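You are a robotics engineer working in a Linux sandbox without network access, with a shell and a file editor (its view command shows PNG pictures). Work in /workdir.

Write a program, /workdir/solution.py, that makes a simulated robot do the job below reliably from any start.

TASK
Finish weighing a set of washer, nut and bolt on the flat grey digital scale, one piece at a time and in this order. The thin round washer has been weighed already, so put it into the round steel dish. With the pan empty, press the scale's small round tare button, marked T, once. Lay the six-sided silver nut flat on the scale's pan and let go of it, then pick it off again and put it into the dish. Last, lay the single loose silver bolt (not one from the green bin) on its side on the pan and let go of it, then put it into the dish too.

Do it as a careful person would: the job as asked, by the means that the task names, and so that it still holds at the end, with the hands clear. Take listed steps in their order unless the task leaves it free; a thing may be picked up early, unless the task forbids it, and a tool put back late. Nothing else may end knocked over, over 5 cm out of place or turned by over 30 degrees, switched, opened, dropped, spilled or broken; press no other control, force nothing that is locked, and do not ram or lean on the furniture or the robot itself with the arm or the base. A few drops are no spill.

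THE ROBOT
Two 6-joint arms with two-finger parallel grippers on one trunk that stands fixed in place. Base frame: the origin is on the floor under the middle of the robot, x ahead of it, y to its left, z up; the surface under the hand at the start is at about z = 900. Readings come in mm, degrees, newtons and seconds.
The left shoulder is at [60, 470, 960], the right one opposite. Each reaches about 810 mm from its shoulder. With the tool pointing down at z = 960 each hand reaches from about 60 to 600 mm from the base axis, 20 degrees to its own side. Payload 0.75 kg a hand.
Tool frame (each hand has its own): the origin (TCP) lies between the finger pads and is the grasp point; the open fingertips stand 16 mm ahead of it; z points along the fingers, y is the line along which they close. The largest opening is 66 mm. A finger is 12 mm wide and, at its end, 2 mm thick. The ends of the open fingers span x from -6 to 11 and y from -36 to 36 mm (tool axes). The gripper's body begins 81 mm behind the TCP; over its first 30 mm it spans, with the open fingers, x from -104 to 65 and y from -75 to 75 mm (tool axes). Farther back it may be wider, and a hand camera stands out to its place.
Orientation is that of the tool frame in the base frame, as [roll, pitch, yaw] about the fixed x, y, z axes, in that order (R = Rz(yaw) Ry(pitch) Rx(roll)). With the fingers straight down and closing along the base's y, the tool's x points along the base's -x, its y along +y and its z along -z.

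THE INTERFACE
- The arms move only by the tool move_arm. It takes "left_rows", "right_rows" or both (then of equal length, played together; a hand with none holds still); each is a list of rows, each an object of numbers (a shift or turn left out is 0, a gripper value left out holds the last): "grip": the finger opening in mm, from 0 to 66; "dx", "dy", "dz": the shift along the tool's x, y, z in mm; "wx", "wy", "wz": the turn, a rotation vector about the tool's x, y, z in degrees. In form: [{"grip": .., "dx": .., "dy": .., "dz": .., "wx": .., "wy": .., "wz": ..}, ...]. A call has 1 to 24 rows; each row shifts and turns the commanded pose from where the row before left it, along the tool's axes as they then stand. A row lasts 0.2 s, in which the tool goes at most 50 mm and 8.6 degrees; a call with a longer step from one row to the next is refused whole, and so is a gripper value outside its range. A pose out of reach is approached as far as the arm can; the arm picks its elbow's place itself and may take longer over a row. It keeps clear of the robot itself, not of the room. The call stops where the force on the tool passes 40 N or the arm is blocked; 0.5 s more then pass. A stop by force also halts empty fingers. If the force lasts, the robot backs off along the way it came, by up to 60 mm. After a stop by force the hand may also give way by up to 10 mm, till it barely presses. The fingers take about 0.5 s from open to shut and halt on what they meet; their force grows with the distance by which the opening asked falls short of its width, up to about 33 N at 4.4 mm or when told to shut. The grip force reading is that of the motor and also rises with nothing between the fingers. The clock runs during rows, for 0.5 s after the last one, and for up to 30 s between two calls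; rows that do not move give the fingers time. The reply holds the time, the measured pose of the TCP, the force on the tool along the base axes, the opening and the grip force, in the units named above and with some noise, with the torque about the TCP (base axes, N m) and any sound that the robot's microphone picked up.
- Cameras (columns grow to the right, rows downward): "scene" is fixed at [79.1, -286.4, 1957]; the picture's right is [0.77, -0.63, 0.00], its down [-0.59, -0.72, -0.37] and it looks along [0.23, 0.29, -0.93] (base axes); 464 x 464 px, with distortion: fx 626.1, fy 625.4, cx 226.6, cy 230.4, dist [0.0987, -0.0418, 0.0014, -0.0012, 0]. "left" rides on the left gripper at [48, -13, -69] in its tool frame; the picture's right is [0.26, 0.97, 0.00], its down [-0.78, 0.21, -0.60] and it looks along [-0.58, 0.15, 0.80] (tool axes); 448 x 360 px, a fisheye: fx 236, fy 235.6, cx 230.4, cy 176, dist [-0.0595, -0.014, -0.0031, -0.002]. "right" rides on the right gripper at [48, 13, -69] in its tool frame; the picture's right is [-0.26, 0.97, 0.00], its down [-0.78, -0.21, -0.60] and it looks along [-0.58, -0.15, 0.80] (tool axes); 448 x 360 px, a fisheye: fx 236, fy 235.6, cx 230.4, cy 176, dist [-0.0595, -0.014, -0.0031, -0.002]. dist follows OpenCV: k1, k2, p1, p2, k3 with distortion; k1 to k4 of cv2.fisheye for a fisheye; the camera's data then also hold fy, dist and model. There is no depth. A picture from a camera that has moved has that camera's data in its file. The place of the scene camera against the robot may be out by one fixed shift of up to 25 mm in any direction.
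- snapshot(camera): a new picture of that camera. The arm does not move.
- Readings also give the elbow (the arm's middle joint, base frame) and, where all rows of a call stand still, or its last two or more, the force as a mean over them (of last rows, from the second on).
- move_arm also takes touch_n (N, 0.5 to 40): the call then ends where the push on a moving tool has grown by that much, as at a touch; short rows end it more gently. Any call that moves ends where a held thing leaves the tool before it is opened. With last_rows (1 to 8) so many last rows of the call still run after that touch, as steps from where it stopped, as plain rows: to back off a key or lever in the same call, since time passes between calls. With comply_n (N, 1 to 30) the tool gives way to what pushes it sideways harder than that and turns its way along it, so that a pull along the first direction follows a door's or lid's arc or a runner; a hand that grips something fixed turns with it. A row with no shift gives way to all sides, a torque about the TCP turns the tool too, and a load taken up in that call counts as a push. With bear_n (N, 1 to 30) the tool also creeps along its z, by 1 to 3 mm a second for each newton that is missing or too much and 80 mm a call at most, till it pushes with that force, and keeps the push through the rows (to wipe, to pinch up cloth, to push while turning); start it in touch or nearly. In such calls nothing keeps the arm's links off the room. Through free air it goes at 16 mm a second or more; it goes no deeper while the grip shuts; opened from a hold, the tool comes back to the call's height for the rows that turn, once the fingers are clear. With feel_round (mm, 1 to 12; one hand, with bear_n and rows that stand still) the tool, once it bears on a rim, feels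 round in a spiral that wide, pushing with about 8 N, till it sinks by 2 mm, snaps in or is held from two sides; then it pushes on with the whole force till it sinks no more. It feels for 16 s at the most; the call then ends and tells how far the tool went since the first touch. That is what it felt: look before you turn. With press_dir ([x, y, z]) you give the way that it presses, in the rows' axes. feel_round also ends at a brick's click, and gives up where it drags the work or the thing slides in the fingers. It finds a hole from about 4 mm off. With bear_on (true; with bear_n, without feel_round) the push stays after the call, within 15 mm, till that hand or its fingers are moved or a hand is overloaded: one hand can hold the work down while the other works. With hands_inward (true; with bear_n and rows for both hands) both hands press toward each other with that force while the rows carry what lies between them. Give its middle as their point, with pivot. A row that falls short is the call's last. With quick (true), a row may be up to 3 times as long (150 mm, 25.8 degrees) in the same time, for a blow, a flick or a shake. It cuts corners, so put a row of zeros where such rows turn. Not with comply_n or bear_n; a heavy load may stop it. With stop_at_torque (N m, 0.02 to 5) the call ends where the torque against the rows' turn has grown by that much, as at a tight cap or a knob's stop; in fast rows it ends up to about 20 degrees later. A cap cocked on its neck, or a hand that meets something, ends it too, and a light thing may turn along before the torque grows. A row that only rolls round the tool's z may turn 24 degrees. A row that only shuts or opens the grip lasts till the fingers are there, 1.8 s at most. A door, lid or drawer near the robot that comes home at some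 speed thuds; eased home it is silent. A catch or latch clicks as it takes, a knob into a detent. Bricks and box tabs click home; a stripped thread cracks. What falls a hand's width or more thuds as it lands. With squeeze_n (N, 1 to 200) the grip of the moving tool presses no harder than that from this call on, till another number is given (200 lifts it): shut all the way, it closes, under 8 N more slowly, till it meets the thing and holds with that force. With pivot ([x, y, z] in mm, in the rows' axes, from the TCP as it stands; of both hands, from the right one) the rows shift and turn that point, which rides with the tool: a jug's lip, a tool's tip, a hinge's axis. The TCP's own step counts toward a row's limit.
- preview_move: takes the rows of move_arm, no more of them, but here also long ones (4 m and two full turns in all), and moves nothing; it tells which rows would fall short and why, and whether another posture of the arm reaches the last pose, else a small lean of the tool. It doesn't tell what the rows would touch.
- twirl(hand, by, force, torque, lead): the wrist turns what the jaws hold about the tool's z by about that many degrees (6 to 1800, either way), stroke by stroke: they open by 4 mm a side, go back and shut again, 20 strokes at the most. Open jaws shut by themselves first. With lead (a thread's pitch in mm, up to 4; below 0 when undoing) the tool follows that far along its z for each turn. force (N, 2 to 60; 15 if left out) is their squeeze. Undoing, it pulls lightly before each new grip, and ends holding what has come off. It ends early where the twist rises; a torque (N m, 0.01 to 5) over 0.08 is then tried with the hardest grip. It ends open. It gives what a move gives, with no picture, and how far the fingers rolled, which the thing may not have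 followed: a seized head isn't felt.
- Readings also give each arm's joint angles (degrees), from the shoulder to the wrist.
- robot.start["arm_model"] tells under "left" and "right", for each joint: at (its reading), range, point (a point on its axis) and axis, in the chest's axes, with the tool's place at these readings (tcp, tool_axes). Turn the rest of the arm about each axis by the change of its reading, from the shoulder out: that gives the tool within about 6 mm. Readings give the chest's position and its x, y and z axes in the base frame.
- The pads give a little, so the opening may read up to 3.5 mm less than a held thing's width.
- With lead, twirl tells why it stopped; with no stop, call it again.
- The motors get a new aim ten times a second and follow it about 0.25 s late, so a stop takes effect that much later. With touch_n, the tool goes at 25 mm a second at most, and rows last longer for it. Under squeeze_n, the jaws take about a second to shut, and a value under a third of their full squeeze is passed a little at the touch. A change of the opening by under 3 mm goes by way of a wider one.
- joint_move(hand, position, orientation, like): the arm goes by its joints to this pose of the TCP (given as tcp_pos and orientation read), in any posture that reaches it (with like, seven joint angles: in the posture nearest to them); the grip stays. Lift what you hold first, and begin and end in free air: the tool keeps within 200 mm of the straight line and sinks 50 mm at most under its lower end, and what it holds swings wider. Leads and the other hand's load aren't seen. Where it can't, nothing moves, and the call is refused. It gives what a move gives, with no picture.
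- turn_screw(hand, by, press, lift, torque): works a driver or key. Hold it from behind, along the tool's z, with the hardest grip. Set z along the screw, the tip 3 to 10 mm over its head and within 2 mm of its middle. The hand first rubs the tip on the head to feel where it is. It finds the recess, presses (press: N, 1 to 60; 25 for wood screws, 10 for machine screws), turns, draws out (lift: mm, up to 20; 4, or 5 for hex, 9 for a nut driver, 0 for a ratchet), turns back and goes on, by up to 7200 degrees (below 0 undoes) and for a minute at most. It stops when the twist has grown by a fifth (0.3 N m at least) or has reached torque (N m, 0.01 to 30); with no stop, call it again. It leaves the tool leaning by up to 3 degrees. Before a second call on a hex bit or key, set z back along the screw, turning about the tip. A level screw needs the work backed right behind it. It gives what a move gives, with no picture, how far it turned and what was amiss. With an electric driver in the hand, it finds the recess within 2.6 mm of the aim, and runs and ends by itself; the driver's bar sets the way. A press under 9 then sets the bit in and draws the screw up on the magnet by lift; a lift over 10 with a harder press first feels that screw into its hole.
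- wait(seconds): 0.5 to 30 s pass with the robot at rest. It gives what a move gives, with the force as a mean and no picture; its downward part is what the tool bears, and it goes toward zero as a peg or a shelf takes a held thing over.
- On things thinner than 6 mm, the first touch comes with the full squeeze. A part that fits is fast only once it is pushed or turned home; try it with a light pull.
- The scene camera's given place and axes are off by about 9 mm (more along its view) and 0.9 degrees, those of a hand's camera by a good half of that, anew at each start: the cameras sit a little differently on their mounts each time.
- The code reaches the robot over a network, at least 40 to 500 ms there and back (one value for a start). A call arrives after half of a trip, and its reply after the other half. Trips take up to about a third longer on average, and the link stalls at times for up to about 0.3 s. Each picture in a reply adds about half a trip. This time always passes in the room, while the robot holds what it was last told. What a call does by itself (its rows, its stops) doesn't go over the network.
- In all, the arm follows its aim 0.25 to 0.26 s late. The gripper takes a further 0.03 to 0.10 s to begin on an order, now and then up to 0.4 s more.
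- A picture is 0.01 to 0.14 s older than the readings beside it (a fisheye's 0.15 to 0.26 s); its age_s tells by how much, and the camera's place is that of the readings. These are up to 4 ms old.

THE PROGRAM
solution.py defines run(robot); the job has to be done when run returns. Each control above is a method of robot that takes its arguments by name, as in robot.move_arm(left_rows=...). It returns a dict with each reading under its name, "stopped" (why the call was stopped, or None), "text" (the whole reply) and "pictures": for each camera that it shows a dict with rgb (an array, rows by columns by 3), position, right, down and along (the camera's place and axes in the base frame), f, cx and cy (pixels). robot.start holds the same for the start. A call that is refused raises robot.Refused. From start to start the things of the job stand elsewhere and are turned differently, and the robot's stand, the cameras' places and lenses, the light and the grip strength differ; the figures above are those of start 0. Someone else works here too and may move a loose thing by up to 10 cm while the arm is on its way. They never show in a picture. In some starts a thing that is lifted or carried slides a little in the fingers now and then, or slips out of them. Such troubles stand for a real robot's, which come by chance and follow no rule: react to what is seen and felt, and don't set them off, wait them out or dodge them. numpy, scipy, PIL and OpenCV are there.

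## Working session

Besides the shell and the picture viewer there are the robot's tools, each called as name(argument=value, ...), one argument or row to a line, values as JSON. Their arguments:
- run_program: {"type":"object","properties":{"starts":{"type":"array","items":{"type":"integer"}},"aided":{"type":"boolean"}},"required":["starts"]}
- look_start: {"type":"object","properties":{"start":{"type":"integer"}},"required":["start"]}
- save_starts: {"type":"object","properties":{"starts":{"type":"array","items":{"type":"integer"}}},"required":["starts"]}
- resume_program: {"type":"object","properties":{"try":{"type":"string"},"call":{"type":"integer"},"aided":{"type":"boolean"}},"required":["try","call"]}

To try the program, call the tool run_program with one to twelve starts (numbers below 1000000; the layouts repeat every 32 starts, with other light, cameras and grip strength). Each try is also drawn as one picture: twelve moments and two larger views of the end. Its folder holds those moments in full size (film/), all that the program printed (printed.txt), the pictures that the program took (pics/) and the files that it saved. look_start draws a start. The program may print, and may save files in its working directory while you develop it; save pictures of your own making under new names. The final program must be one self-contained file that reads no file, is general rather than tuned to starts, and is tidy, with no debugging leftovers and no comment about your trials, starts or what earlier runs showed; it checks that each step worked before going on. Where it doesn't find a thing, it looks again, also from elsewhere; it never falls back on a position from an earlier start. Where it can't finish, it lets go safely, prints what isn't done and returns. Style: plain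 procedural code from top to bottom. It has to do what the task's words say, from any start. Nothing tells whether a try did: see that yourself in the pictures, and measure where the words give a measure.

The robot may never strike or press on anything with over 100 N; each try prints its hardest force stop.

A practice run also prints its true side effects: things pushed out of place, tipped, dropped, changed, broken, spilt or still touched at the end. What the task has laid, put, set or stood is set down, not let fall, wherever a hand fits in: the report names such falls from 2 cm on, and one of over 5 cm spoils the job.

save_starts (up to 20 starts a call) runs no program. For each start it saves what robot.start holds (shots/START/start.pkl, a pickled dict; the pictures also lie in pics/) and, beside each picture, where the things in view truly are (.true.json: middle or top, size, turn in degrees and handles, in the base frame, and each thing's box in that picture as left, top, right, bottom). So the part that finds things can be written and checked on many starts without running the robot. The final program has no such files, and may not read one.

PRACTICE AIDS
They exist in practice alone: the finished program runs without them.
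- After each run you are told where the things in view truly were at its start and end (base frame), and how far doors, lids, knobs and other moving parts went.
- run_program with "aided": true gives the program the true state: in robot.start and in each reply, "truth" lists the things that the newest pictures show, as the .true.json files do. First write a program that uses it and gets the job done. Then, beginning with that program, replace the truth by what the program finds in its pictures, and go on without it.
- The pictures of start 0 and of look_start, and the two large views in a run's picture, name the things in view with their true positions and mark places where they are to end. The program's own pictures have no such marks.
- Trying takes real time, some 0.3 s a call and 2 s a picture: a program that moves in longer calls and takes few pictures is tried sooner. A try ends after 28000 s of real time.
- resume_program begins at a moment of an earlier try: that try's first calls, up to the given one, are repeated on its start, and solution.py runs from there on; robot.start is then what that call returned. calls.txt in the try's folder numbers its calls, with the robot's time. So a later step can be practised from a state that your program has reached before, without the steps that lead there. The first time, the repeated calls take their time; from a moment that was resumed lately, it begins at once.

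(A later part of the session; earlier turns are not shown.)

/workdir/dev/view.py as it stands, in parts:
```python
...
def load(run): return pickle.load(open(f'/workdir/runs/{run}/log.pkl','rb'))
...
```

```bash
cd /workdir; ls -la . src dev runs; cat src/00_head.py src/10_kin.py
```

```text
.:
total 44
drwxr-xr-x  9 agent agent 4096 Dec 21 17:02 .
drwxr-xr-x 22 root  root  4096 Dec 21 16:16 ..
drwxr-xr-x  2 agent agent 4096 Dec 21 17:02 dev
drwxr-xr-x  2 agent agent 4096 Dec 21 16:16 pics
drwxr-xr-x  9 agent agent 4096 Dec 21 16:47 runs
drwxr-xr-x 58 agent agent 4096 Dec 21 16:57 shots
-rw-r--r--  1 agent agent 5418 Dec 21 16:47 solution.py
drwxr-xr-x  2 agent agent 4096 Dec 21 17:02 src
drwxr-xr-x  3 agent agent 4096 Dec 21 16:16 start0
drwxr-xr-x  2 agent agent 4096 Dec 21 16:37 tmp

dev:
total 48
drwxr-xr-x 2 agent agent 4096 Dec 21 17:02 .
drwxr-xr-x 9 agent agent 4096 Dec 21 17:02 ..
-rw-r--r-- 1 agent agent 1024 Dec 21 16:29 cam.py
-rw-r--r-- 1 agent agent 2154 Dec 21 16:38 efit.py
-rw-r--r-- 1 agent agent 1419 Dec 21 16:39 efit2.py
-rw-r--r-- 1 agent agent 2197 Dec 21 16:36 ffit.py
-rw-r--r-- 1 agent agent 2024 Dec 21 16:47 k2.py
-rw-r--r-- 1 agent agent 1143 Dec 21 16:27 kin.py
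-rw-r--r-- 1 agent agent 2016 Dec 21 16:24 lib0.py
-rw-r--r-- 1 agent agent  591 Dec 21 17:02 load.py
-rw-r--r-- 1 agent agent 3135 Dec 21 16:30 sfit.py
-rw-r--r-- 1 agent agent  607 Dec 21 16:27 view.py

runs:
total 36
drwxr-xr-x 9 agent agent 4096 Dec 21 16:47 .
drwxr-xr-x 9 agent agent 4096 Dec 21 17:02 ..
drwxr-xr-x 4 agent agent 4096 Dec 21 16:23 002_start2
drwxr-xr-x 4 agent agent 4096 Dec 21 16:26 003_start2
drwxr-xr-x 4 agent agent 4096 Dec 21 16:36 004_start0
drwxr-xr-x 4 agent agent 4096 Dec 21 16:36 004_start4
drwxr-xr-x 4 agent agent 4096 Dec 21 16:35 004_start5
drwxr-xr-x 4 agent agent 4096 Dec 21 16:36 004_start6
drwxr-xr-x 4 agent agent 4096 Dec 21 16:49 005_start6

src:
total 40
drwxr-xr-x 2 agent agent  4096 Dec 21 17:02 .
drwxr-xr-x 9 agent agent  4096 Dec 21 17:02 ..
-rw-r--r-- 1 agent agent  2757 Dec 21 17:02 00_head.py
-rw-r--r-- 1 agent agent  9407 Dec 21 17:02 10_kin.py
-rw-r--r-- 1 agent agent 13845 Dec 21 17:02 20_cam.py
"""Finish weighing a washer, a nut and a bolt on a digital scale.

The scene camera maps the bench. Each hand camera is calibrated against its own
fingertips, and each arm against the outline of the scale. Every piece is then
homed in on with the hand camera, and every step is checked before the next.

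Units are mm, degrees and newtons. The world frame is the base frame as the
scene camera shows it. A stance of a hand is [x, y, z, heading, lean]: the place
of the fingertips, and the way and the angle by which the fingers lean outward.
"""
import cv2
import numpy as np
from scipy.ndimage import binary_fill_holes, correlate1d, map_coordinates, maximum_filter1d
from scipy.optimize import least_squares
from scipy.signal import fftconvolve
from scipy.spatial.transform import Rotation

UP = np.array([0.0, 0.0, 1.0])
HANDS = ("left", "right")
BENCH_Z = 900.0

# Shapes. The scale's own y axis points from its pan to its display.
SCALE_Z = BENCH_Z + 18.0
SCALE_HALF = np.array([85.0, 110.0])
DISPLAY_AT, DISPLAY_HALF = np.array([0.0, 85.8, 0.0]), np.array([30.5, 12.5])
BUTTON_AT, BUTTON_RADIUS = np.array([-55.0, 86.0, 3.0]), 8.6
PAN_AT, PAN_HALF = np.array([0.0, -18.0, 0.0]), np.array([73.0, 70.0])
RIM_RADIUS, RIM_Z = 59.5, BENCH_Z + 29.0
FLOOR_RADIUS, FLOOR_Z = 42.0, BENCH_Z + 2.0

# Per piece: opening to straddle it, openings that show it is held, height, and
# its footprint as discs [along its axis, radius].
PIECES = {
    "washer": dict(straddle=40, held=(18.5, 26.0), height=2.5, discs=[[0, 12]]),
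    "nut": dict(straddle=34, held=(12.0, 20.0), height=8.0, discs=[[0, 9]]),
    "bolt": dict(straddle=28, held=(6.0, 12.5), height=16.0,
                 discs=[[16, 9], [4, 5], [-8, 5], [-20, 5], [-32, 5]]),
}

# Joints: give in degrees per N m, and friction in N m when turning forward and
# back. The shoulder's friction grows with the reach, by the last pair per mm.
GIVE = np.array([0.42, 0.37, 0.22, 1.0, 0.75, 0.0])
FRICTION = np.array([[-0.35, -0.66, -1.3, -0.1, -0.35, 0.0], [0.35, 1.05, 1.8, 0.1, 0.35, 0.0]])
FRICTION_PER_REACH = np.array([-0.0024, 0.0048])
JOINT_ERROR = np.array([1.5, 1.0, 1.2, 3.0, 2.5, 3.5, 25.0, 25.0, 12.0])
WRIST_TO_TOOL = np.array([[0.0, 0.0, 1.0], [0.0, 1.0, 0.0], [-1.0, 0.0, 0.0]])

# The gripper as balls [x, y, z, radius] in tool axes; a finger's y is from its pad.
FINGER_BALLS = np.array([[3, 2, 11, 4], [3, 5, 0, 8], [3, 8, -14, 12], [4, 14, -32, 18], [4, 20, -55, 24]], float)
BODY_BALLS = np.array([[0, -52, -102, 32], [0, 0, -102, 34], [0, 52, -102, 32], [50, 0, -78, 22],
                       [-45, 0, -112, 24], [-84, 0, -112, 32], [-100, 0, -135, 34],
                       [0, 0, -150, 42], [0, 0, -200, 48]], float)


class Trouble(Exception):
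    """A step that could not be done."""


# ---------------------------------------------------------------- geometry

def turn(axis, degrees):
    """Rotation matrices about the x, y or z axis."""
    a = np.radians(np.asarray(degrees, float))
    i, j = (axis + 1) % 3, (axis + 2) % 3
    R = np.zeros(a.shape + (3, 3))
    R[..., axis, axis] = 1
    R[..., i, i] = R[..., j, j] = np.cos(a)
    R[..., j, i], R[..., i, j] = np.sin(a), -np.sin(a)
    return R


def spin(degrees):
    """Rotation matrix of a rotation vector."""
    return Rotation.from_rotvec(degrees, degrees=True).as_matrix()


def wrap(degrees, period=360.0):
    return (degrees + period / 2) % period - period / 2


def way(degrees):
    """Level unit vectors with these headings."""
    return turn(2, degrees)[..., 0]


def apart(a, b):
    """Level distance."""
    return np.linalg.norm((np.asarray(a)[..., :2] - np.asarray(b)[..., :2]), axis=-1)


def grid(*axes):
    return np.stack(np.meshgrid(*axes, indexing="ij"), -1).reshape(-1, len(axes)).astype(float)


def on_scale(scale, points):
    """World places of points given in the scale's own axes."""
    return points @ turn(2, scale[2]).T + [scale[0], scale[1], SCALE_Z]


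def beyond_scale(scale, points, middle=(0.0, 0.0), half=SCALE_HALF):
    """Level distance outside the scale, or a rectangle on it; below 0 inside."""
    own = (points[..., :2] - scale[:2]) @ turn(2, scale[2])[:2, :2]
    over = np.abs(own - middle[:2]) - half
    return np.linalg.norm(np.maximum(over, 0), axis=-1) + np.minimum(over.max(-1), 0)


def ground(cell, points):
    """Height of what a thing at these places lies on."""
    z = np.where(beyond_scale(cell["scale"], points) < 0, SCALE_Z, BENCH_Z)
    return np.where(apart(points, cell["dish"]) < RIM_RADIUS - 6, FLOOR_Z, z)


# ---------------------------------------------------------------- kinematics

def forward(arm, q):
    """Tool pose for joint angles: waist, shoulder, elbow and the three of the wrist."""
    upper = turn(2, q[..., 0]) @ turn(1, q[..., 1])
    fore = upper @ turn(1, q[..., 2])
    R = fore @ turn(0, q[..., 3]) @ turn(1, q[..., 4]) @ turn(0, q[..., 5]) @ WRIST_TO_TOOL
    a, b, c = arm["links"]
    return arm["shoulder"] + a * upper[..., 0] + b * fore[..., 0] + c * R[..., 2], R


def inverse(arm, p, R):
    """Joint angles for a tool pose; out of reach, the elbow comes out straight."""
    a, b, c = arm["links"]
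    w = p - c * R[..., 2] - arm["shoulder"]
    d = np.linalg.norm(w, axis=-1)
    elbow = np.arccos(np.clip((d * d - a * a - b * b) / (2 * a * b), -1, 1))
    rise = np.arcsin(w[..., 2] / d) + np.arctan2(b * np.sin(elbow), a + b * np.cos(elbow))
    q0, q1, q2 = np.degrees([np.arctan2(w[..., 1], w[..., 0]), -rise, elbow])
    W = np.swapaxes(turn(2, q0) @ turn(1, q1 + q2), -1, -2) @ R @ WRIST_TO_TOOL.T
    wrist = np.degrees([np.arctan2(W[..., 1, 0], -W[..., 2, 0]), np.arccos(np.clip(W[..., 0, 0], -1, 1)),
                        np.arctan2(W[..., 0, 1], W[..., 0, 2])])
    return np.stack([q0, q1, q2, *wrist], -1)


def true_pose(arm, q, error=None):
    """Where the tool really is when the motors read q."""
    error = arm["error"] if error is None else error
    p, R = forward(arm, q + error[:6])
    return p + error[6:], R


def tip_offset(stance):
    """From the TCP to the point under the grasp, level with the lowest fingertip corner."""
    heading, lean = stance[..., 3], stance[..., 4]
    R = turn(2, heading) @ turn(1, 180 - lean)
    ahead = 4.8 * np.clip(1 - lean / 38, 0.1, 1)
    return R @ [8.1, 0.0, 16.0] + way(heading) * ahead[..., None], R


def stance_pose(stance):
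    offset, R = tip_offset(stance)
    return stance[..., :3] - offset, R


def stance_joints(arm, stance):
    p, R = stance_pose(stance)
    return inverse(arm, p - arm["error"][6:], R) - arm["error"][:6]


def stance_now(arm):
    p, R = true_pose(arm, arm["q"])
    heading = np.degrees(np.arctan2(-R[0, 1], R[1, 1]))
    stance = np.r_[p, heading, np.degrees(np.arctan2(R[:, 2] @ way(heading), -R[2, 2]))]
    stance[:3] += tip_offset(stance)[0]
    return stance


def outward(arm, points):
    """Heading from the shoulder to these places."""
    d = points[..., :2] - arm["shoulder"][:2]
    return np.degrees(np.arctan2(d[..., 1], d[..., 0]))


def joint_levers(arm, q):
    """Each joint's axis, and the wrist's and the fingertips' motion per radian in metres."""
    upper = turn(2, q[0]) @ turn(1, q[1])
    fore = upper @ turn(1, q[2])
    R = forward(arm, q)[1]
    a, b, c = arm["links"]
    elbow = a * upper[:, 0]
    wrist = elbow + b * fore[:, 0]
    axes = np.array([UP, upper[:, 1], upper[:, 1], fore[:, 0], (fore @ turn(0, q[3]))[:, 1], R[:, 2]])
    pivots = np.array([0 * UP, 0 * UP, elbow, wrist, wrist, wrist])
    return axes, np.cross(axes, wrist - pivots) / 1000, np.cross(axes, wrist + (c + 16) * R[:, 2] - pivots) / 1000


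def read(arm, reply):
    """Take over an arm's readings. The force reading tells how hard each motor pulls."""
    hand = arm["hand"]
    R = Rotation.from_euler("xyz", reply[hand + "_orientation"], degrees=True).as_matrix()
    arm["q"] = inverse(arm, np.array(reply[hand + "_tcp_pos"], float), R)
    arm["opening"] = reply[hand + "_opening"]
    axes, at_wrist, _ = joint_levers(arm, arm["q"])
    force = reply.get(hand + "_mean force", reply[hand + "_ft_force"])
    arm["torque"] = np.r_[at_wrist[:3] @ force, axes[3:] @ reply[hand + "_moment"]]


def make_arm(start, hand):
    model = start["arm_model"][hand]
    points = np.array(list(model["point"]) + [model["tcp"]]) + start["chest position"]
    arm = dict(hand=hand, shoulder=points[1], links=np.linalg.norm(np.diff(points[[1, 3, 5, 7]], axis=0), axis=1),
               error=np.zeros(9), sightings=[], holds=None, parked=False)
    read(arm, start)
    p, R = forward(arm, arm["q"])
    place, axes = camera_pose(start["pictures"][hand])
    arm["mount"] = R.T @ (place - p), R.T @ axes
    return arm


# ---------------------------------------------------------------- motion

def play(cell, arm, rows, **options):
    """Play rows, ending with still ones that settle the arm and average the force."""
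    rows = rows + [{"dx": 0.0}] * 2
    for first in range(0, len(rows), 24):
        reply = cell["robot"].move_arm(**{arm["hand"] + "_rows": rows[first:first + 24]}, **options)
        read(arm, reply)
        if reply["stopped"]:
            break
    return reply


def follow(cell, arm, stances, press=0.0, grip=None):
    """Go through the stances, a row each, pushing down by `press` at the last.

    The joints are soft and stick, so each is aimed beyond its goal by what its
    friction, and the push, will take.
    """
    q, torque = arm["q"], arm["torque"]
    aims = [q - GIVE * torque]
    for goal in stance_joints(arm, stances):
        goal[2] = max(goal[2], 8.0)
        friction = FRICTION.copy()
        friction[:, 1] += FRICTION_PER_REACH * apart(forward(arm, goal)[0], arm["shoulder"])
        moved = np.abs(goal - q) > 0.06
        torque = np.where(moved, np.where(goal > q, friction[0], friction[1]), np.clip(torque, *friction))
        q = np.where(moved, goal, q)
        aims.append(q - GIVE * torque)
    if press:
        torque[1] = friction[0, 1]
        push = joint_levers(arm, q)[2][:, 2] * press
        aims += [q - GIVE * (torque + share * push) for share in (0.0, 0.5, 1.0)]
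    p, R = forward(arm, np.array(aims))
    rows = []
    for i in range(len(aims) - 1):
        twist = Rotation.from_matrix(R[i].T @ R[i + 1]).as_rotvec(degrees=True)
        count = int(max(np.linalg.norm(p[i + 1] - p[i]) / 49, np.linalg.norm(twist) / 8.4)) + 1
        for k in range(count):
            shift = (p[i + 1] - p[i]) @ R[i] @ spin(twist * k / count)
            rows.append(dict(zip(("dx", "dy", "dz", "wx", "wy", "wz"), (np.r_[shift, twist] / count).tolist())))
    if grip is not None:
        rows[0]["grip"] = float(grip)
    arm["parked"] = False
    return play(cell, arm, rows)


def between(arm, a, b, shares):
    """Stances on the line from a to b, turning the way that spares the wrist."""
    ends = np.array([a, b], float)
    ends[:, 3] = wrap(ends[:, 3] - outward(arm, ends))
    path = ends[0] + np.asarray(shares)[:, None] * (ends[1] - ends[0])
    path[:, 3] += outward(arm, path)
    return path


def line(arm, a, b, pace):
    """Rows' stances from a to b, `pace` mm a row at most, starting and ending gently."""
    samples = between(arm, a, b, np.linspace(0, 1, 9))
    swing = np.abs(wrap(np.diff(samples[:, 3:], axis=0))).sum(0)
    count = int(1.3 * max(np.linalg.norm(b[:3] - a[:3]) / pace, np.linalg.norm(swing) / 7.0)) + 1
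    t = np.arange(1, count + 1) / count
    return between(arm, a, b, t - 0.3 * np.sin(2 * np.pi * t) / (2 * np.pi))


def glide(cell, arm, *stops, pace=30.0, **options):
    """Move along straight lines through the stops."""
    stops = [stance_now(arm), *stops]
    return follow(cell, arm, np.vstack([line(arm, a, b, pace) for a, b in zip(stops, stops[1:])]), **options)


def settle(cell, arm, stance, within=1.5):
    """Correct the stance until the readings agree with it."""
    for _ in range(3):
        if np.linalg.norm(stance_now(arm)[:3] - stance[:3]) < within:
            break
        glide(cell, arm, stance, pace=8.0)


def set_grip(cell, arm, opening, **options):
    return play(cell, arm, [{"grip": float(opening)}], **options)


def raised(stance, by):
    return stance + by * np.eye(5)[2]
```

```bash
cd /workdir; cat src/20_cam.py; cat dev/load.py dev/view.py
```

```text
# ---------------------------------------------------------------- cameras

def camera_pose(picture):
    u, _, vt = np.linalg.svd(np.array([picture["right"], picture["down"], picture["along"]], float).T)
    return np.array(picture["position"], float), u @ vt


def pixels(lens, q):
    """Pixels of points given in the camera's axes."""
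    k = lens["dist"]
    if lens["model"] == "fisheye":
        r = np.hypot(q[..., 0], q[..., 1]) + 1e-9
        angle = np.arctan2(r, q[..., 2])
        bent = np.where(angle < 1.3, angle * np.polyval([*k[3::-1], 1.0], angle ** 2), 9.0)
        x, y = q[..., 0] * bent / r, q[..., 1] * bent / r
    else:
        a, b = q[..., 0] / q[..., 2], q[..., 1] / q[..., 2]
        r2 = a * a + b * b
        gain = np.polyval([k[4], k[1], k[0], 1.0], np.minimum(r2, 0.8))
        x = a * gain + 2 * k[2] * a * b + k[3] * (r2 + 2 * a * a)
        y = b * gain + k[2] * (r2 + 2 * b * b) + 2 * k[3] * a * b
    return np.stack([lens["cx"] + lens["f"] * x, lens["cy"] + lens["fy"] * y], -1)


def project(view, points):
    return pixels(view["lens"], (points - view["place"]) @ view["axes"])


def sample(image, uv, outside=0.0):
    return map_coordinates(image, [uv[..., 1], uv[..., 0]], order=1, cval=outside)


def blur(image, sigma):
    return cv2.GaussianBlur(image, (0, 0), sigma)


def slope(image):
    """The gradient as a complex number: along the columns + i along the rows."""
    return (cv2.Sobel(image, -1, 1, 0) + 1j * cv2.Sobel(image, -1, 0, 1)) / 8


def make_view(picture, place, axes):
    """A picture with its camera. `tint` tells the greenish bench from grey things, also in shadow."""
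    rgb = blur(picture["rgb"].astype(np.float32), 0.6) + 4
    grey = rgb.mean(2)
    seen = np.ones(grey.shape, np.float32)
    lens = {key: picture[key] for key in ("f", "fy", "cx", "cy", "dist", "model")}
    if lens["model"] == "fisheye":
        rows, columns = np.indices(grey.shape)
        seen[np.hypot(columns - lens["cx"], rows - lens["cy"]) > 0.93 * lens["f"]] = 0
    return dict(lens=lens, place=place, axes=axes, seen=seen, light=np.log(grey + 16),
                tint=np.log(rgb[..., 1] / rgb[..., 0]),
                has_tint=((grey > 40) & (rgb[..., 1] < 256)).astype(np.float32))


def hand_camera(arm, q, error=None):
    p, R = true_pose(arm, q, error)
    return dict(place=p + R @ arm["mount"][0], axes=R @ arm["mount"][1])


def hand_view(cell, arm):
    """A new picture of the hand camera, with the fingers masked out."""
    picture = cell["robot"].snapshot(camera=arm["hand"])["pictures"][arm["hand"]]
    view = make_view(picture, **hand_camera(arm, arm["q"]))
    mask_fingers(arm, view)
    return view


def mask_fingers(arm, view):
    corners = np.array([[9, -0.8, 17], [-2.4, -0.8, 17], [9, 2.6, 17], [13.5, 12, -4], [-10, 1, -4], [13.5, 0, -4],
                        [26, 34, -30], [26, 2, -30], [-20, 3, -30], [30, 50, -55], [30, 2, -55], [-30, 5, -58]])
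    for side in (1, -1):
        points = (corners + [0, arm["opening"] / 2, 0]) * [1, side, 1]
        for part in (points[:6], points[3:9], points[6:]):
            uv = pixels(view["lens"], (part - arm["mount"][0]) @ arm["mount"][1])
            cv2.fillConvexPoly(view["seen"], cv2.convexHull(np.round(uv).astype(np.int32)), 0.0)


def trace_edges(uv, normal, reach, step_image, usable=None):
    """Along each normal, find the strongest rise of the image within `reach` pixels."""
    steps = np.arange(-reach - 3, reach + 3.01, 0.5)
    along = np.c_[-normal[:, 1], normal[:, 0]]
    spots = (uv[:, None, None] + steps[:, None, None] * normal[:, None, None]
             + np.array([-1.2, 0.0, 1.2])[:, None] * along[:, None, None])
    kernel = np.arange(-6, 7) * np.exp(-np.arange(-6, 7) ** 2 / 10.0)
    rise = correlate1d(sample(step_image, spots).mean(2), kernel / kernel[7:].sum(), axis=1)
    rise[:, :6] = rise[:, -6:] = -9
    if usable is not None:
        rise[maximum_filter1d((sample(usable, spots) < 0.99).any(2), 9, axis=1)] = -9
    best = np.clip(np.argmax(rise - 0.2 * (steps / reach) ** 2, 1), 1, len(steps) - 2)
    before, peak, after = (rise[np.arange(len(uv)), best + k] for k in (-1, 0, 1))
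    offset = steps[best] + 0.5 * np.clip(0.5 * (before - after) / (before - 2 * peak + after - 1e-9), -1, 1)
    return uv + normal * offset[:, None], np.where(np.minimum(before, after) > -5, peak, 0)


def edge_normals(view, points, tangents):
    """Pixels of edge points, and the unit normals to the right of their tangents."""
    uv = project(view, points)
    along = project(view, points + 0.3 * tangents) - uv
    along /= np.linalg.norm(along, axis=1)[:, None] + 1e-9
    return uv, np.c_[-along[:, 1], along[:, 0]]


def finger_outline(opening):
    """Points and tangents of the two fingertips' silhouettes, in tool axes."""
    edges = [([12.15, 10.42, -4], [8.09, 1.97, 16], np.linspace(0, 0.88, 10)),
             ([8.09, 0.12, 16], [-1.48, -0.07, 15.7], np.linspace(0.25, 0.75, 6)),
             ([-1.48, -0.07, 15.7], [-8.68, 1.93, -4], np.linspace(0.15, 1, 10))]
    points = np.vstack([a + np.outer(t, np.subtract(b, a)) for a, b, t in edges]) + [0, opening / 2, 0]
    tangents = np.vstack([np.tile(np.subtract(b, a) / 20, (len(t), 1)) for a, b, t in edges])
    return np.vstack([points, points * [1, -1, 1]]), np.vstack([tangents, tangents * [-1, 1, -1]])


def calibrate_mount(arm, views):
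    """Find where the camera sits on the hand from the open fingertips, dark on a light ground."""
    light = np.max([view["light"] for view in views], axis=0)
    points, tangents = finger_outline(66.0)
    mount = dict(lens=views[0]["lens"], place=arm["mount"][0], axes=arm["mount"][1])
    shifts = grid(np.arange(-18, 18.1, 0.75), np.arange(-18, 18.1, 0.75), np.arange(-21, 21.1, 1.5))
    normal = edge_normals(mount, points, tangents)[1]
    uv = project(mount, points - shifts[:, None])
    contrast = np.clip(sample(light, uv + 2 * normal) - sample(light, uv - 2 * normal), -0.2, 0.6).mean(1)
    guess = np.r_[shifts[contrast.argmax()], 0, 0, 0]

    def moved(x):
        return dict(mount, place=mount["place"] + x[:3], axes=spin(x[3:]) @ mount["axes"])

    grey = np.exp(light) / 60
    for reach in (4, 2):
        uv, normal = edge_normals(moved(guess), points, tangents)
        found, strength = trace_edges(uv, normal, reach, grey)
        fit = least_squares(lambda x: np.r_[((project(moved(x), points) - found) * normal).sum(1) * (strength > 0.25),
                                            x / [40, 40, 40, 1, 1, 1]], guess, loss="soft_l1", f_scale=0.3)
        guess = fit.x
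    if np.sum((strength > 0.25) & (np.abs(fit.fun[:-6]) < 0.7)) < 0.6 * len(points):
        return False
    arm["mount"] = moved(guess)["place"], moved(guess)["axes"]
    return True


# ---------------------------------------------------------------- matching on a level plane

def circle(radius, z=0.0, count=32):
    """Points and counter-clockwise tangents."""
    angles = np.arange(count) * 360.0 / count
    return radius * way(angles) + z * UP, way(angles + 90)


def rectangle(half, corner, spacing):
    points, tangents = [], []
    for quarter in range(4):
        a, b = half if quarter % 2 == 0 else half[::-1]
        end = b - max(corner, 2.5)
        side = np.linspace(-end, end, int(2 * end / spacing) + 1)
        bend = np.linspace(0, 90, int(corner * 1.57 / spacing) + 2)[1:-1]
        places = np.vstack([np.c_[0 * side + a, side, 0 * side], [a - corner, b - corner, 0] + corner * way(bend)])
        points.append(places @ turn(2, 90 * quarter).T)
        tangents.append(way(np.r_[0 * side, bend] + 90 * (quarter + 1)))
    return np.vstack(points), np.vstack(tangents)


def level_map(view, middle, half, step):
    """A grid of places round `middle` (x down the rows, y along the columns) and their pixels."""
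    counts = np.ceil(np.broadcast_to(half, 2) / step)
    x, y = np.meshgrid(*[np.arange(-n, n + 1) * step for n in counts], indexing="ij")
    places = np.stack([x, y, 0 * x], -1) + middle
    return places, project(view, places)


def correlate(field, offsets, values, step):
    """For every cell, the mean over the offsets (x, y in mm) of field * conjugate(value)."""
    cells = offsets[:, 1::-1] / step
    half = int(np.abs(cells).max()) + 2
    kernel = np.zeros((2 * half + 1, 2 * half + 1), complex)
    low = np.floor(cells).astype(int)
    for corner in ((0, 0), (0, 1), (1, 0), (1, 1)):
        share = np.prod(1 - np.abs(low + corner - cells), axis=1)
        column, row = (half - low - corner).T
        np.add.at(kernel, (row, column), share * np.conj(values))
    return fftconvolve(field, kernel / len(offsets), mode="same").real


def peak(score):
    return np.unravel_index(np.argmax(score), score.shape)


# ---------------------------------------------------------------- the scale

def scale_outline(eye):
    """Edges of the scale as seen from `eye`, in its own axes, with the greener or lighter side to the right.

    The third result marks the button's edge, which shows in light rather than in tint.
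    """
    body, display = rectangle(SCALE_HALF, 21.5, 5), rectangle(DISPLAY_HALF, 0, 3)
    button = circle(BUTTON_RADIUS, count=16)
    near_side = (np.cross(body[1], UP) * (eye - body[0])).sum(1) > 0
    body[0][:, 2] = np.where(near_side, -4.4, -1.4)
    points = np.vstack([body[0], display[0] + DISPLAY_AT, button[0] + BUTTON_AT * [1, 1, 0.25]])
    return points, np.vstack([body[1], -display[1], button[1]]), np.arange(len(points)) >= len(points) - 16


def seek_scale(view, middle, half, yaws, step=4.0):
    """Best match of the scale's outline and display: its score and [x, y, yaw]."""
    places, uv = level_map(view, np.r_[middle[:2], SCALE_Z], np.add(half, 140), step)
    usable = (sample(view["seen"] * view["has_tint"], uv) > 0.99).astype(np.float32)
    tint = blur(sample(blur(view["tint"], 1.0), uv) * usable, 0.8) / (blur(usable, 0.8) + 1e-3)
    edge = slope(tint) * cv2.erode(usable, np.ones((3, 3)))
    field = edge / np.hypot(np.abs(edge), 0.012)
    points, tangents, button = scale_outline(np.zeros(3))
    best = -1.0, None
    for yaw in yaws:
        R = turn(2, yaw)
        normal = np.cross(tangents[~button], UP) @ R.T
        score = correlate(field, points[~button] @ R.T, normal[:, 1] + 1j * normal[:, 0], step)
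        if score.max() > best[0]:
            best = score.max(), np.r_[places[peak(score)][:2], yaw]
    return best


def fit_scale(view, scale, slack, reaches):
    """Fit the scale's edges by moving the camera and the scale.

    slack: how far the camera may shift and turn, and the scale may shift and turn.
    Returns the corrected view, the scale, and the edges that agree.
    """
    slack = np.repeat(slack, [3, 3, 2, 1])

    def moved(x):
        x = x * slack
        return dict(view, place=view["place"] + x[:3], axes=spin(x[3:6]) @ view["axes"]), scale + x[6:]

    def misfit(x):
        camera, stand = moved(x)
        return np.r_[((project(camera, on_scale(stand, points)) - found) * normal).sum(1) * clear, x]

    guess = np.zeros(9)
    for reach in reaches:
        camera, stand = moved(guess)
        R = turn(2, stand[2])
        points, tangents, button = scale_outline((camera["place"] - on_scale(stand, 0 * UP)) @ R)
        uv, normal = edge_normals(camera, on_scale(stand, points), tangents @ R.T)
        found, strength = trace_edges(uv, normal, reach, view["tint"] / 0.07, view["seen"] * view["has_tint"])
        found[button], strength[button] = trace_edges(uv[button], normal[button], reach, view["light"] / 0.7,
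                                                      view["seen"])
        clear = (strength > 0.3) & (strength < 2.0)
        fit = least_squares(misfit, guess, loss="cauchy", f_scale=max(reach / 5, 0.5))
        guess = fit.x
    camera, stand = moved(guess)
    good = clear & (np.abs(fit.fun[:-9]) < 1.0)
    return camera, stand, dict(lens=view["lens"], points=on_scale(stand, points[good]), uv=found[good],
                               normal=normal[good])


def learn_arm(arm, q, edges):
    """Add a sighting of the scale, and fit the joints' offsets and the arm's shift to all sightings."""
    arm["sightings"].append(dict(edges, q=q))

    def misfit(x):
        parts = []
        for age, s in enumerate(reversed(arm["sightings"])):
            view = dict(hand_camera(arm, s["q"], x * JOINT_ERROR), lens=s["lens"])
            parts.append(((project(view, s["points"]) - s["uv"]) * s["normal"]).sum(1) * (0.12 + 0.2 * 0.6 ** age))
        return np.concatenate(parts + [x])

    arm["error"] = least_squares(misfit, arm["error"] / JOINT_ERROR).x * JOINT_ERROR


def first_sighting(cell, view):
    """Edges of the scale in the view of an arm whose errors are still unknown."""
    scale, trials = cell["scale"], []
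    for tilt in grid(np.arange(-7, 7.1, 3.5), np.arange(-7, 7.1, 3.5), [0]):
        tilted = dict(view, axes=spin(tilt) @ view["axes"])
        score, seen_at = seek_scale(tilted, scale, 70, scale[2] + np.arange(-12, 12.1, 3))
        R = turn(2, scale[2] - seen_at[2])
        place = R @ (view["place"] - on_scale(seen_at, 0 * UP)) + on_scale(scale, 0 * UP)
        trials.append((score, dict(view, place=place, axes=R @ tilted["axes"])))
    trials.sort(key=lambda trial: -trial[0])
    fits = [fit_scale(trial, scale, [15, 4, 0, 0], (12, 8, 4, 2))[2] for _, trial in trials[:3]]
    return max(fits, key=lambda edges: len(edges["uv"]))


def look(cell, arm):
    """A hand view. Where it shows the scale as expected, it also refines the arm's calibration."""
    view = hand_view(cell, arm)
    camera, _, edges = fit_scale(view, cell["scale"], [3, 1, 0, 0], (6, 3, 2))
    if len(edges["uv"]) >= 70 and np.linalg.norm(camera["place"] - view["place"]) < 6:
        learn_arm(arm, arm["q"], edges)
        view.update(hand_camera(arm, arm["q"]))
    return view

import glob,pickle,json,os,sys,time
_src=''.join(open(f).read() for f in sorted(glob.glob('/workdir/src/*.py')))
exec(compile(_src,'core','exec'))
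from view import sheet,load
np.set_printoptions(suppress=True,linewidth=200,precision=2)
def shots():
    for i in sorted(int(os.path.basename(p)) for p in glob.glob('/workdir/shots/*')):
        r=pickle.load(open(f'/workdir/shots/{i}/start.pkl','rb'));th={}
        for c in['scene','left','right']:
            for t in json.load(open(f'/workdir/shots/{i}/pics/000_{c}.true.json'))['things']: th.setdefault(t['name'],t)
        yield i,r,th
import pickle,sys,cv2,numpy as np
def load(run): return pickle.load(open(f'/workdir/runs/{run}/log.pkl','rb'))
def sheet(ims,name,cols=3,scale=1.0):
    ims=[cv2.resize(np.ascontiguousarray(i),None,fx=scale,fy=scale,interpolation=cv2.INTER_CUBIC) for i in ims]
    H=max(i.shape[0] for i in ims);W=max(i.shape[1] for i in ims)
    rows=(len(ims)+cols-1)//cols; out=np.zeros((rows*H,cols*W,3),np.uint8)
    for k,i in enumerate(ims):
        if i.ndim==2: i=np.dstack([i]*3)
        out[k//cols*H:k//cols*H+i.shape[0],k%cols*W:k%cols*W+i.shape[1]]=i
    cv2.imwrite(f'/workdir/tmp/{name}.png',out[...,::-1])
```

View /workdir/start0/pics/000_scene.png

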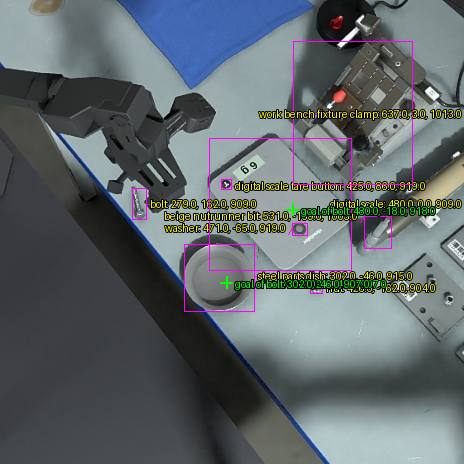

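```bash
cd /workdir; cat solution.py; ls start0/pics runs/004_start0 runs/004_start0/pics; python3 -c "
import json
d=json.load(open('shots/0/pics/000_scene.true.json'))
print(d.keys())
for t in d['things']: print(t)
"
```

```text
import pickle, time
import numpy as np, cv2
from scipy.spatial.transform import Rotation as Ro
LOG=[]
def rot(r,h): return Ro.from_euler('xyz',r[h+'_orientation'],degrees=True).as_matrix()
def pos(r,h): return np.array(r[h+'_tcp_pos'],float)
def log(tag,r,**k):
    d={a:b for a,b in r.items()}
    d['pictures']={c:dict(p) for c,p in (r.get('pictures') or {}).items()} if k.pop('pics',False) else {}
    LOG.append((tag,d,k))
def dump(): pickle.dump(LOG,open('log.pkl','wb'))
def frame(head,lean):
    """head: heading (deg) the fingers lean to; lean from vertical"""
    return (Ro.from_euler('z',head,degrees=True)*Ro.from_euler('y',-lean,degrees=True)).as_matrix()@np.diag([-1.,1,-1])
def rows_to(p0,R0,p1,R1,step=40,turn=7,**k):
    w=Ro.from_matrix(R0.T@R1).as_rotvec(); n=int(max(1,np.ceil(np.linalg.norm(p1-p0)/step),np.ceil(np.degrees(np.linalg.norm(w))/turn)))
    rows=[];R=R0
    for i in range(n):
        d=R.T@(p1-p0)/n; ww=np.degrees(w)/n
        rows.append(dict(dx=d[0],dy=d[1],dz=d[2],wx=ww[0],wy=ww[1],wz=ww[2],**k)); R=R@Ro.from_rotvec(w/n).as_matrix()
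    return [{a:float(b) for a,b in r.items()} for r in rows]
def truth(r,n):
    for t in r['truth']:
        if t['name']==n: return t
SH={'left':np.array([60.,470,960]),'right':np.array([60.,-470,960])}
CMD={}
LAST={}
def go(robot,h,p,R,step=40,turn=7,grip=None,**k):
    if h not in CMD: CMD[h]=(pos(robot.start,h)+[0,0,4],frame(0,0))
    rows=rows_to(*CMD[h],np.array(p,float),R,step,turn)
    if grip is not None:
        for x in rows: x['grip']=grip
    for i in range(0,len(rows),24):
        r=robot.move_arm(**{h+'_rows':rows[i:i+24]},**k)
        if r['stopped']: print('STOP',r['stopped'])
    CMD[h]=(np.array(p,float),R); LAST['r']=r
    return r
def shot(robot,cam,tag,**k):
    s=robot.snapshot(camera=cam); r=dict(LAST['r']); r['pictures']=s['pictures']; r['truth']=s.get('truth'); log(tag,r,pics=True,cmd=dict(CMD),**k); return s['pictures'][cam]
def heading(h,p): return np.degrees(np.arctan2(p[1]-SH[h][1],p[0]-SH[h][0]))
UP = np.array([0.0, 0.0, 1.0])
WRIST_TO_TOOL = np.array([[0.0, 0.0, 1.0], [0.0, 1.0, 0.0], [-1.0, 0.0, 0.0]])
def turn(axis, degrees):
    a = np.radians(np.asarray(degrees, float))
    i, j = (axis + 1) % 3, (axis + 2) % 3
    R = np.zeros(a.shape + (3, 3))
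    R[..., axis, axis] = 1
    R[..., i, i] = R[..., j, j] = np.cos(a)
    R[..., j, i], R[..., i, j] = np.sin(a), -np.sin(a)
    return R
def forward(arm, q):
    upper = turn(2, q[..., 0]) @ turn(1, q[..., 1])
    fore = upper @ turn(1, q[..., 2])
    R = fore @ turn(0, q[..., 3]) @ turn(1, q[..., 4]) @ turn(0, q[..., 5]) @ WRIST_TO_TOOL
    a, b, c = arm['links']
    return arm['shoulder'] + a * upper[..., 0] + b * fore[..., 0] + c * R[..., 2], R
def inverse(arm, p, R):
    a, b, c = arm['links']
    w = p - c * R[..., 2] - arm['shoulder']
    d = np.linalg.norm(w, axis=-1)
    elbow = np.arccos(np.clip((d * d - a * a - b * b) / (2 * a * b), -1, 1))
    rise = np.arcsin(w[..., 2] / d) + np.arctan2(b * np.sin(elbow), a + b * np.cos(elbow))
    q0, q1, q2 = np.degrees([np.arctan2(w[..., 1], w[..., 0]), -rise, elbow])
    W = np.swapaxes(turn(2, q0) @ turn(1, q1 + q2), -1, -2) @ R @ WRIST_TO_TOOL.T
    wrist = np.degrees([np.arctan2(W[..., 1, 0], -W[..., 2, 0]), np.arccos(np.clip(W[..., 0, 0], -1, 1)), np.arctan2(W[..., 0, 1], W[..., 0, 2])])
    return np.stack([q0, q1, q2, *wrist], -1)
def make_arm(start, hand):
    m = start['arm_model'][hand]
    pts = np.array(m['point'] + [m['tcp']]) + start['chest position']
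    return dict(hand=hand, shoulder=pts[1], links=np.linalg.norm(np.diff(pts[[1, 3, 5, 7]], axis=0), axis=1))
def torques(arm, q, r):
    h=arm['hand'];F=np.array(r.get(h+'_mean force',r[h+'_ft_force']));Mo=np.array(r[h+'_moment'])
    a,b,c=arm['links'];upper = turn(2, q[0]) @ turn(1, q[1]);fore = upper @ turn(1, q[2]);w=a*upper[:,0]+b*fore[:,0];R=forward(arm,q)[1]
    return np.r_[np.cross(w,F)[2]/1000,np.cross(w,F)@upper[:,1]/1000,np.cross(b*fore[:,0],F)@upper[:,1]/1000,Mo@fore[:,0],Mo@(fore@turn(0,q[3]))[:,1],Mo@R[:,2]]
def run(robot):
    r=robot.start; log('start',r)
    rng=np.random.default_rng(2); out=[]
    go(robot,'left',[340,500,1080],frame(5,0))
    h='right';arm=make_arm(r,h)
    print(arm,inverse(arm,pos(r,h),rot(r,h)),r[h+'_joint angles'],forward(arm,inverse(arm,pos(r,h),rot(r,h)))[0],pos(r,h))
    for base,lean in [([440,-30,985],30),([330,-220,960],10)]:
        base=np.array(base,float);R=frame(heading(h,base),lean)
        r=robot.joint_move(hand=h,position=list(base),orientation=list(Ro.from_matrix(R).as_euler('xyz',degrees=True)))
        print('jm',r['time'],r['stopped'],pos(r,h)-base)
        CMD[h]=(base,R);qb=inverse(arm,base,R);qc=qb.copy()
        def rec(tag,r):
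            q=inverse(arm,pos(r,h),rot(r,h));out.append((tag,r['time'],qc.copy(),q,torques(arm,q,r),pos(r,h)-CMD[h][0]))
        rec('jm',r)
        for k in range(36):
            amp=[1,.25,.25,.5][k%4]
            qc=qc+rng.uniform(-1,1,6)*[2,3,4,3,3,3]*amp
            qc=qb+np.clip(qc-qb,-np.array([3,2.5,4,6,6,6]),[3,1.5,3,6,6,6])
            p,R=forward(arm,qc)
            rows=rows_to(*CMD[h],p,R,8,2)+[{}]*(2 if k%2 else 0);CMD[h]=(p,R)
            r=robot.move_arm(right_rows=rows);rec('z' if k%2 else 'm',r)
            if k%3==0: r=robot.move_arm(right_rows=[{},{}]);rec('still',r)
            if k%6==1: r=robot.wait(seconds=2);rec('wait',r)
    pickle.dump(out,open('id.pkl','wb'))
runs/004_start0:
calls.txt
film
film.png
log.pkl
pics
printed.txt
solution.py

runs/004_start0/pics:
000_left.json
000_left.png
000_right.json
000_right.png
000_scene.json
000_scene.png
003_scene.json
003_scene.png
006_right.json
006_right.png
010_right.json
010_right.png
013_right.json
013_right.png
017_right.json
017_right.png
020_right.json
020_right.png
024_right.json
024_right.png
027_right.json
027_right.png
031_right.json
031_right.png
035_right.json
035_right.png
038_right.json
038_right.png
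042_right.json
042_right.png
047_right.json
047_right.png
051_right.json
051_right.png
054_right.json
054_right.png
058_right.json
058_right.png
062_right.json
062_right.png
065_right.json
065_right.png
069_right.json
069_right.png
074_left.json
074_left.png
077_left.json
077_left.png
081_left.json
081_left.png
084_left.json
084_left.png
088_left.json
088_left.png
091_left.json
091_left.png
095_left.json
095_left.png
098_left.json
098_left.png
102_left.json
102_left.png
105_left.json
105_left.png
109_left.json
109_left.png
114_left.json
114_left.png
118_left.json
118_left.png
121_left.json
121_left.png
125_left.json
125_left.png
128_left.json
128_left.png
132_left.json
132_left.png
135_left.json
135_left.png

start0/pics:
000_left.json
000_left.png
000_right.json
000_right.png
000_scene.json
000_scene.png
dict_keys(['time_s', 'things'])
{'name': 'washer', 'centre': [471.0, -65.0, 919.0], 'size': [24.0, 24.0, 3.0], 'yaw': -98.0, 'tilt': 0, 'foot_top_z': [918.0, 921.0], 'box': [292, 223, 307, 235]}
{'name': 'steel parts dish', 'centre': [302.0, -46.0, 915.0], 'size': [120.0, 117.0, 29.0], 'yaw': -177.0, 'tilt': 0, 'foot_top_z': [900.0, 929.0], 'box': [184, 244, 254, 311]}
{'name': 'digital scale tare button', 'centre': [425.0, 86.0, 919.0], 'handles': [[425.0, 86.0, 921.0]], 'moves': 'slides', 'axis': [0.0, 0.0, -1.0], 'now': -0.0, 'shut_open': [0.0, 2.0], 'box': [221, 179, 231, 189]}
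{'name': 'nut', 'centre': [426.0, -162.0, 904.0], 'size': [19.0, 16.0, 8.0], 'yaw': 138.0, 'tilt': 0, 'foot_top_z': [900.0, 908.0], 'box': [310, 282, 322, 293]}
{'name': 'digital scale pan', 'top': [480.0, -18.0, 918.0], 'size': [146.0, 140.0], 'yaw': 180.0}
{'name': 'bolt', 'centre': [279.0, 162.0, 909.0], 'size': [58.0, 20.0, 17.0], 'yaw': 65.0, 'tilt': 0, 'foot_top_z': [900.0, 917.0], 'box': [132, 188, 146, 219]}
{'name': 'digital scale', 'centre': [480.0, 0.0, 909.0], 'size': [170.0, 220.0, 18.0], 'yaw': 180.0, 'tilt': 0, 'foot_top_z': [900.0, 918.0], 'box': [209, 138, 351, 270]}
{'name': 'rubber stamp', 'centre': [560.0, -790.0, 939.0], 'size': [62.0, 32.0, 78.0], 'yaw': 0.0, 'tilt': 0, 'foot_top_z': [900.0, 978.0], 'handles': [[560.0, -790.0, 961.0]]}
{'name': 'link arm', 'centre': [617.0, -680.0, 907.0], 'size': [119.0, 32.0, 14.0], 'yaw': 0.0, 'tilt': 0, 'foot_top_z': [900.0, 914.0]}
{'name': 'link arm', 'centre': [617.0, -625.0, 907.0], 'size': [119.0, 32.0, 14.0], 'yaw': 0.0, 'tilt': 0, 'foot_top_z': [900.0, 914.0]}
{'name': 'beige nutrunner bit', 'centre': [531.0, -169.0, 1003.0], 'moves': 'turns', 'axis': [0.0, -0.05, 1.0], 'pivot': [531.0, -166.0, 940.0], 'now': 0.0, 'shut_open': [0.0, 360.0], 'box': [364, 216, 391, 248]}
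{'name': 'ink pad', 'centre': [580.0, -910.0, 908.0], 'size': [110.0, 144.0, 16.0], 'yaw': 0.0, 'tilt': 0, 'foot_top_z': [900.0, 916.0]}
{'name': 'work bench fixture clamp', 'centre': [637.0, 3.0, 1013.0], 'handles': [[607.0, -49.0, 1044.0]], 'moves': 'turns', 'axis': [0.0, -1.0, 0.0], 'pivot': [608.0, -53.0, 942.0], 'now': 31.0, 'shut_open': [0.0, 95.0], 'box': [293, 41, 412, 184]}
{'name': 'silver link arm bush', 'centre': [660.0, -680.0, 920.0], 'moves': 'slides', 'axis': [0.0, 0.0, -1.0], 'now': 0.0, 'shut_open': [0.0, 10.0]}
{'name': 'link arm', 'centre': [617.0, -570.0, 907.0], 'size': [119.0, 32.0, 14.0], 'yaw': 0.0, 'tilt': 0, 'foot_top_z': [900.0, 914.0]}
{'name': 'blue link arm bush', 'centre': [660.0, -625.0, 920.0], 'moves': 'slides', 'axis': [0.0, 0.0, -1.0], 'now': 0.0, 'shut_open': [0.0, 10.0]}
```

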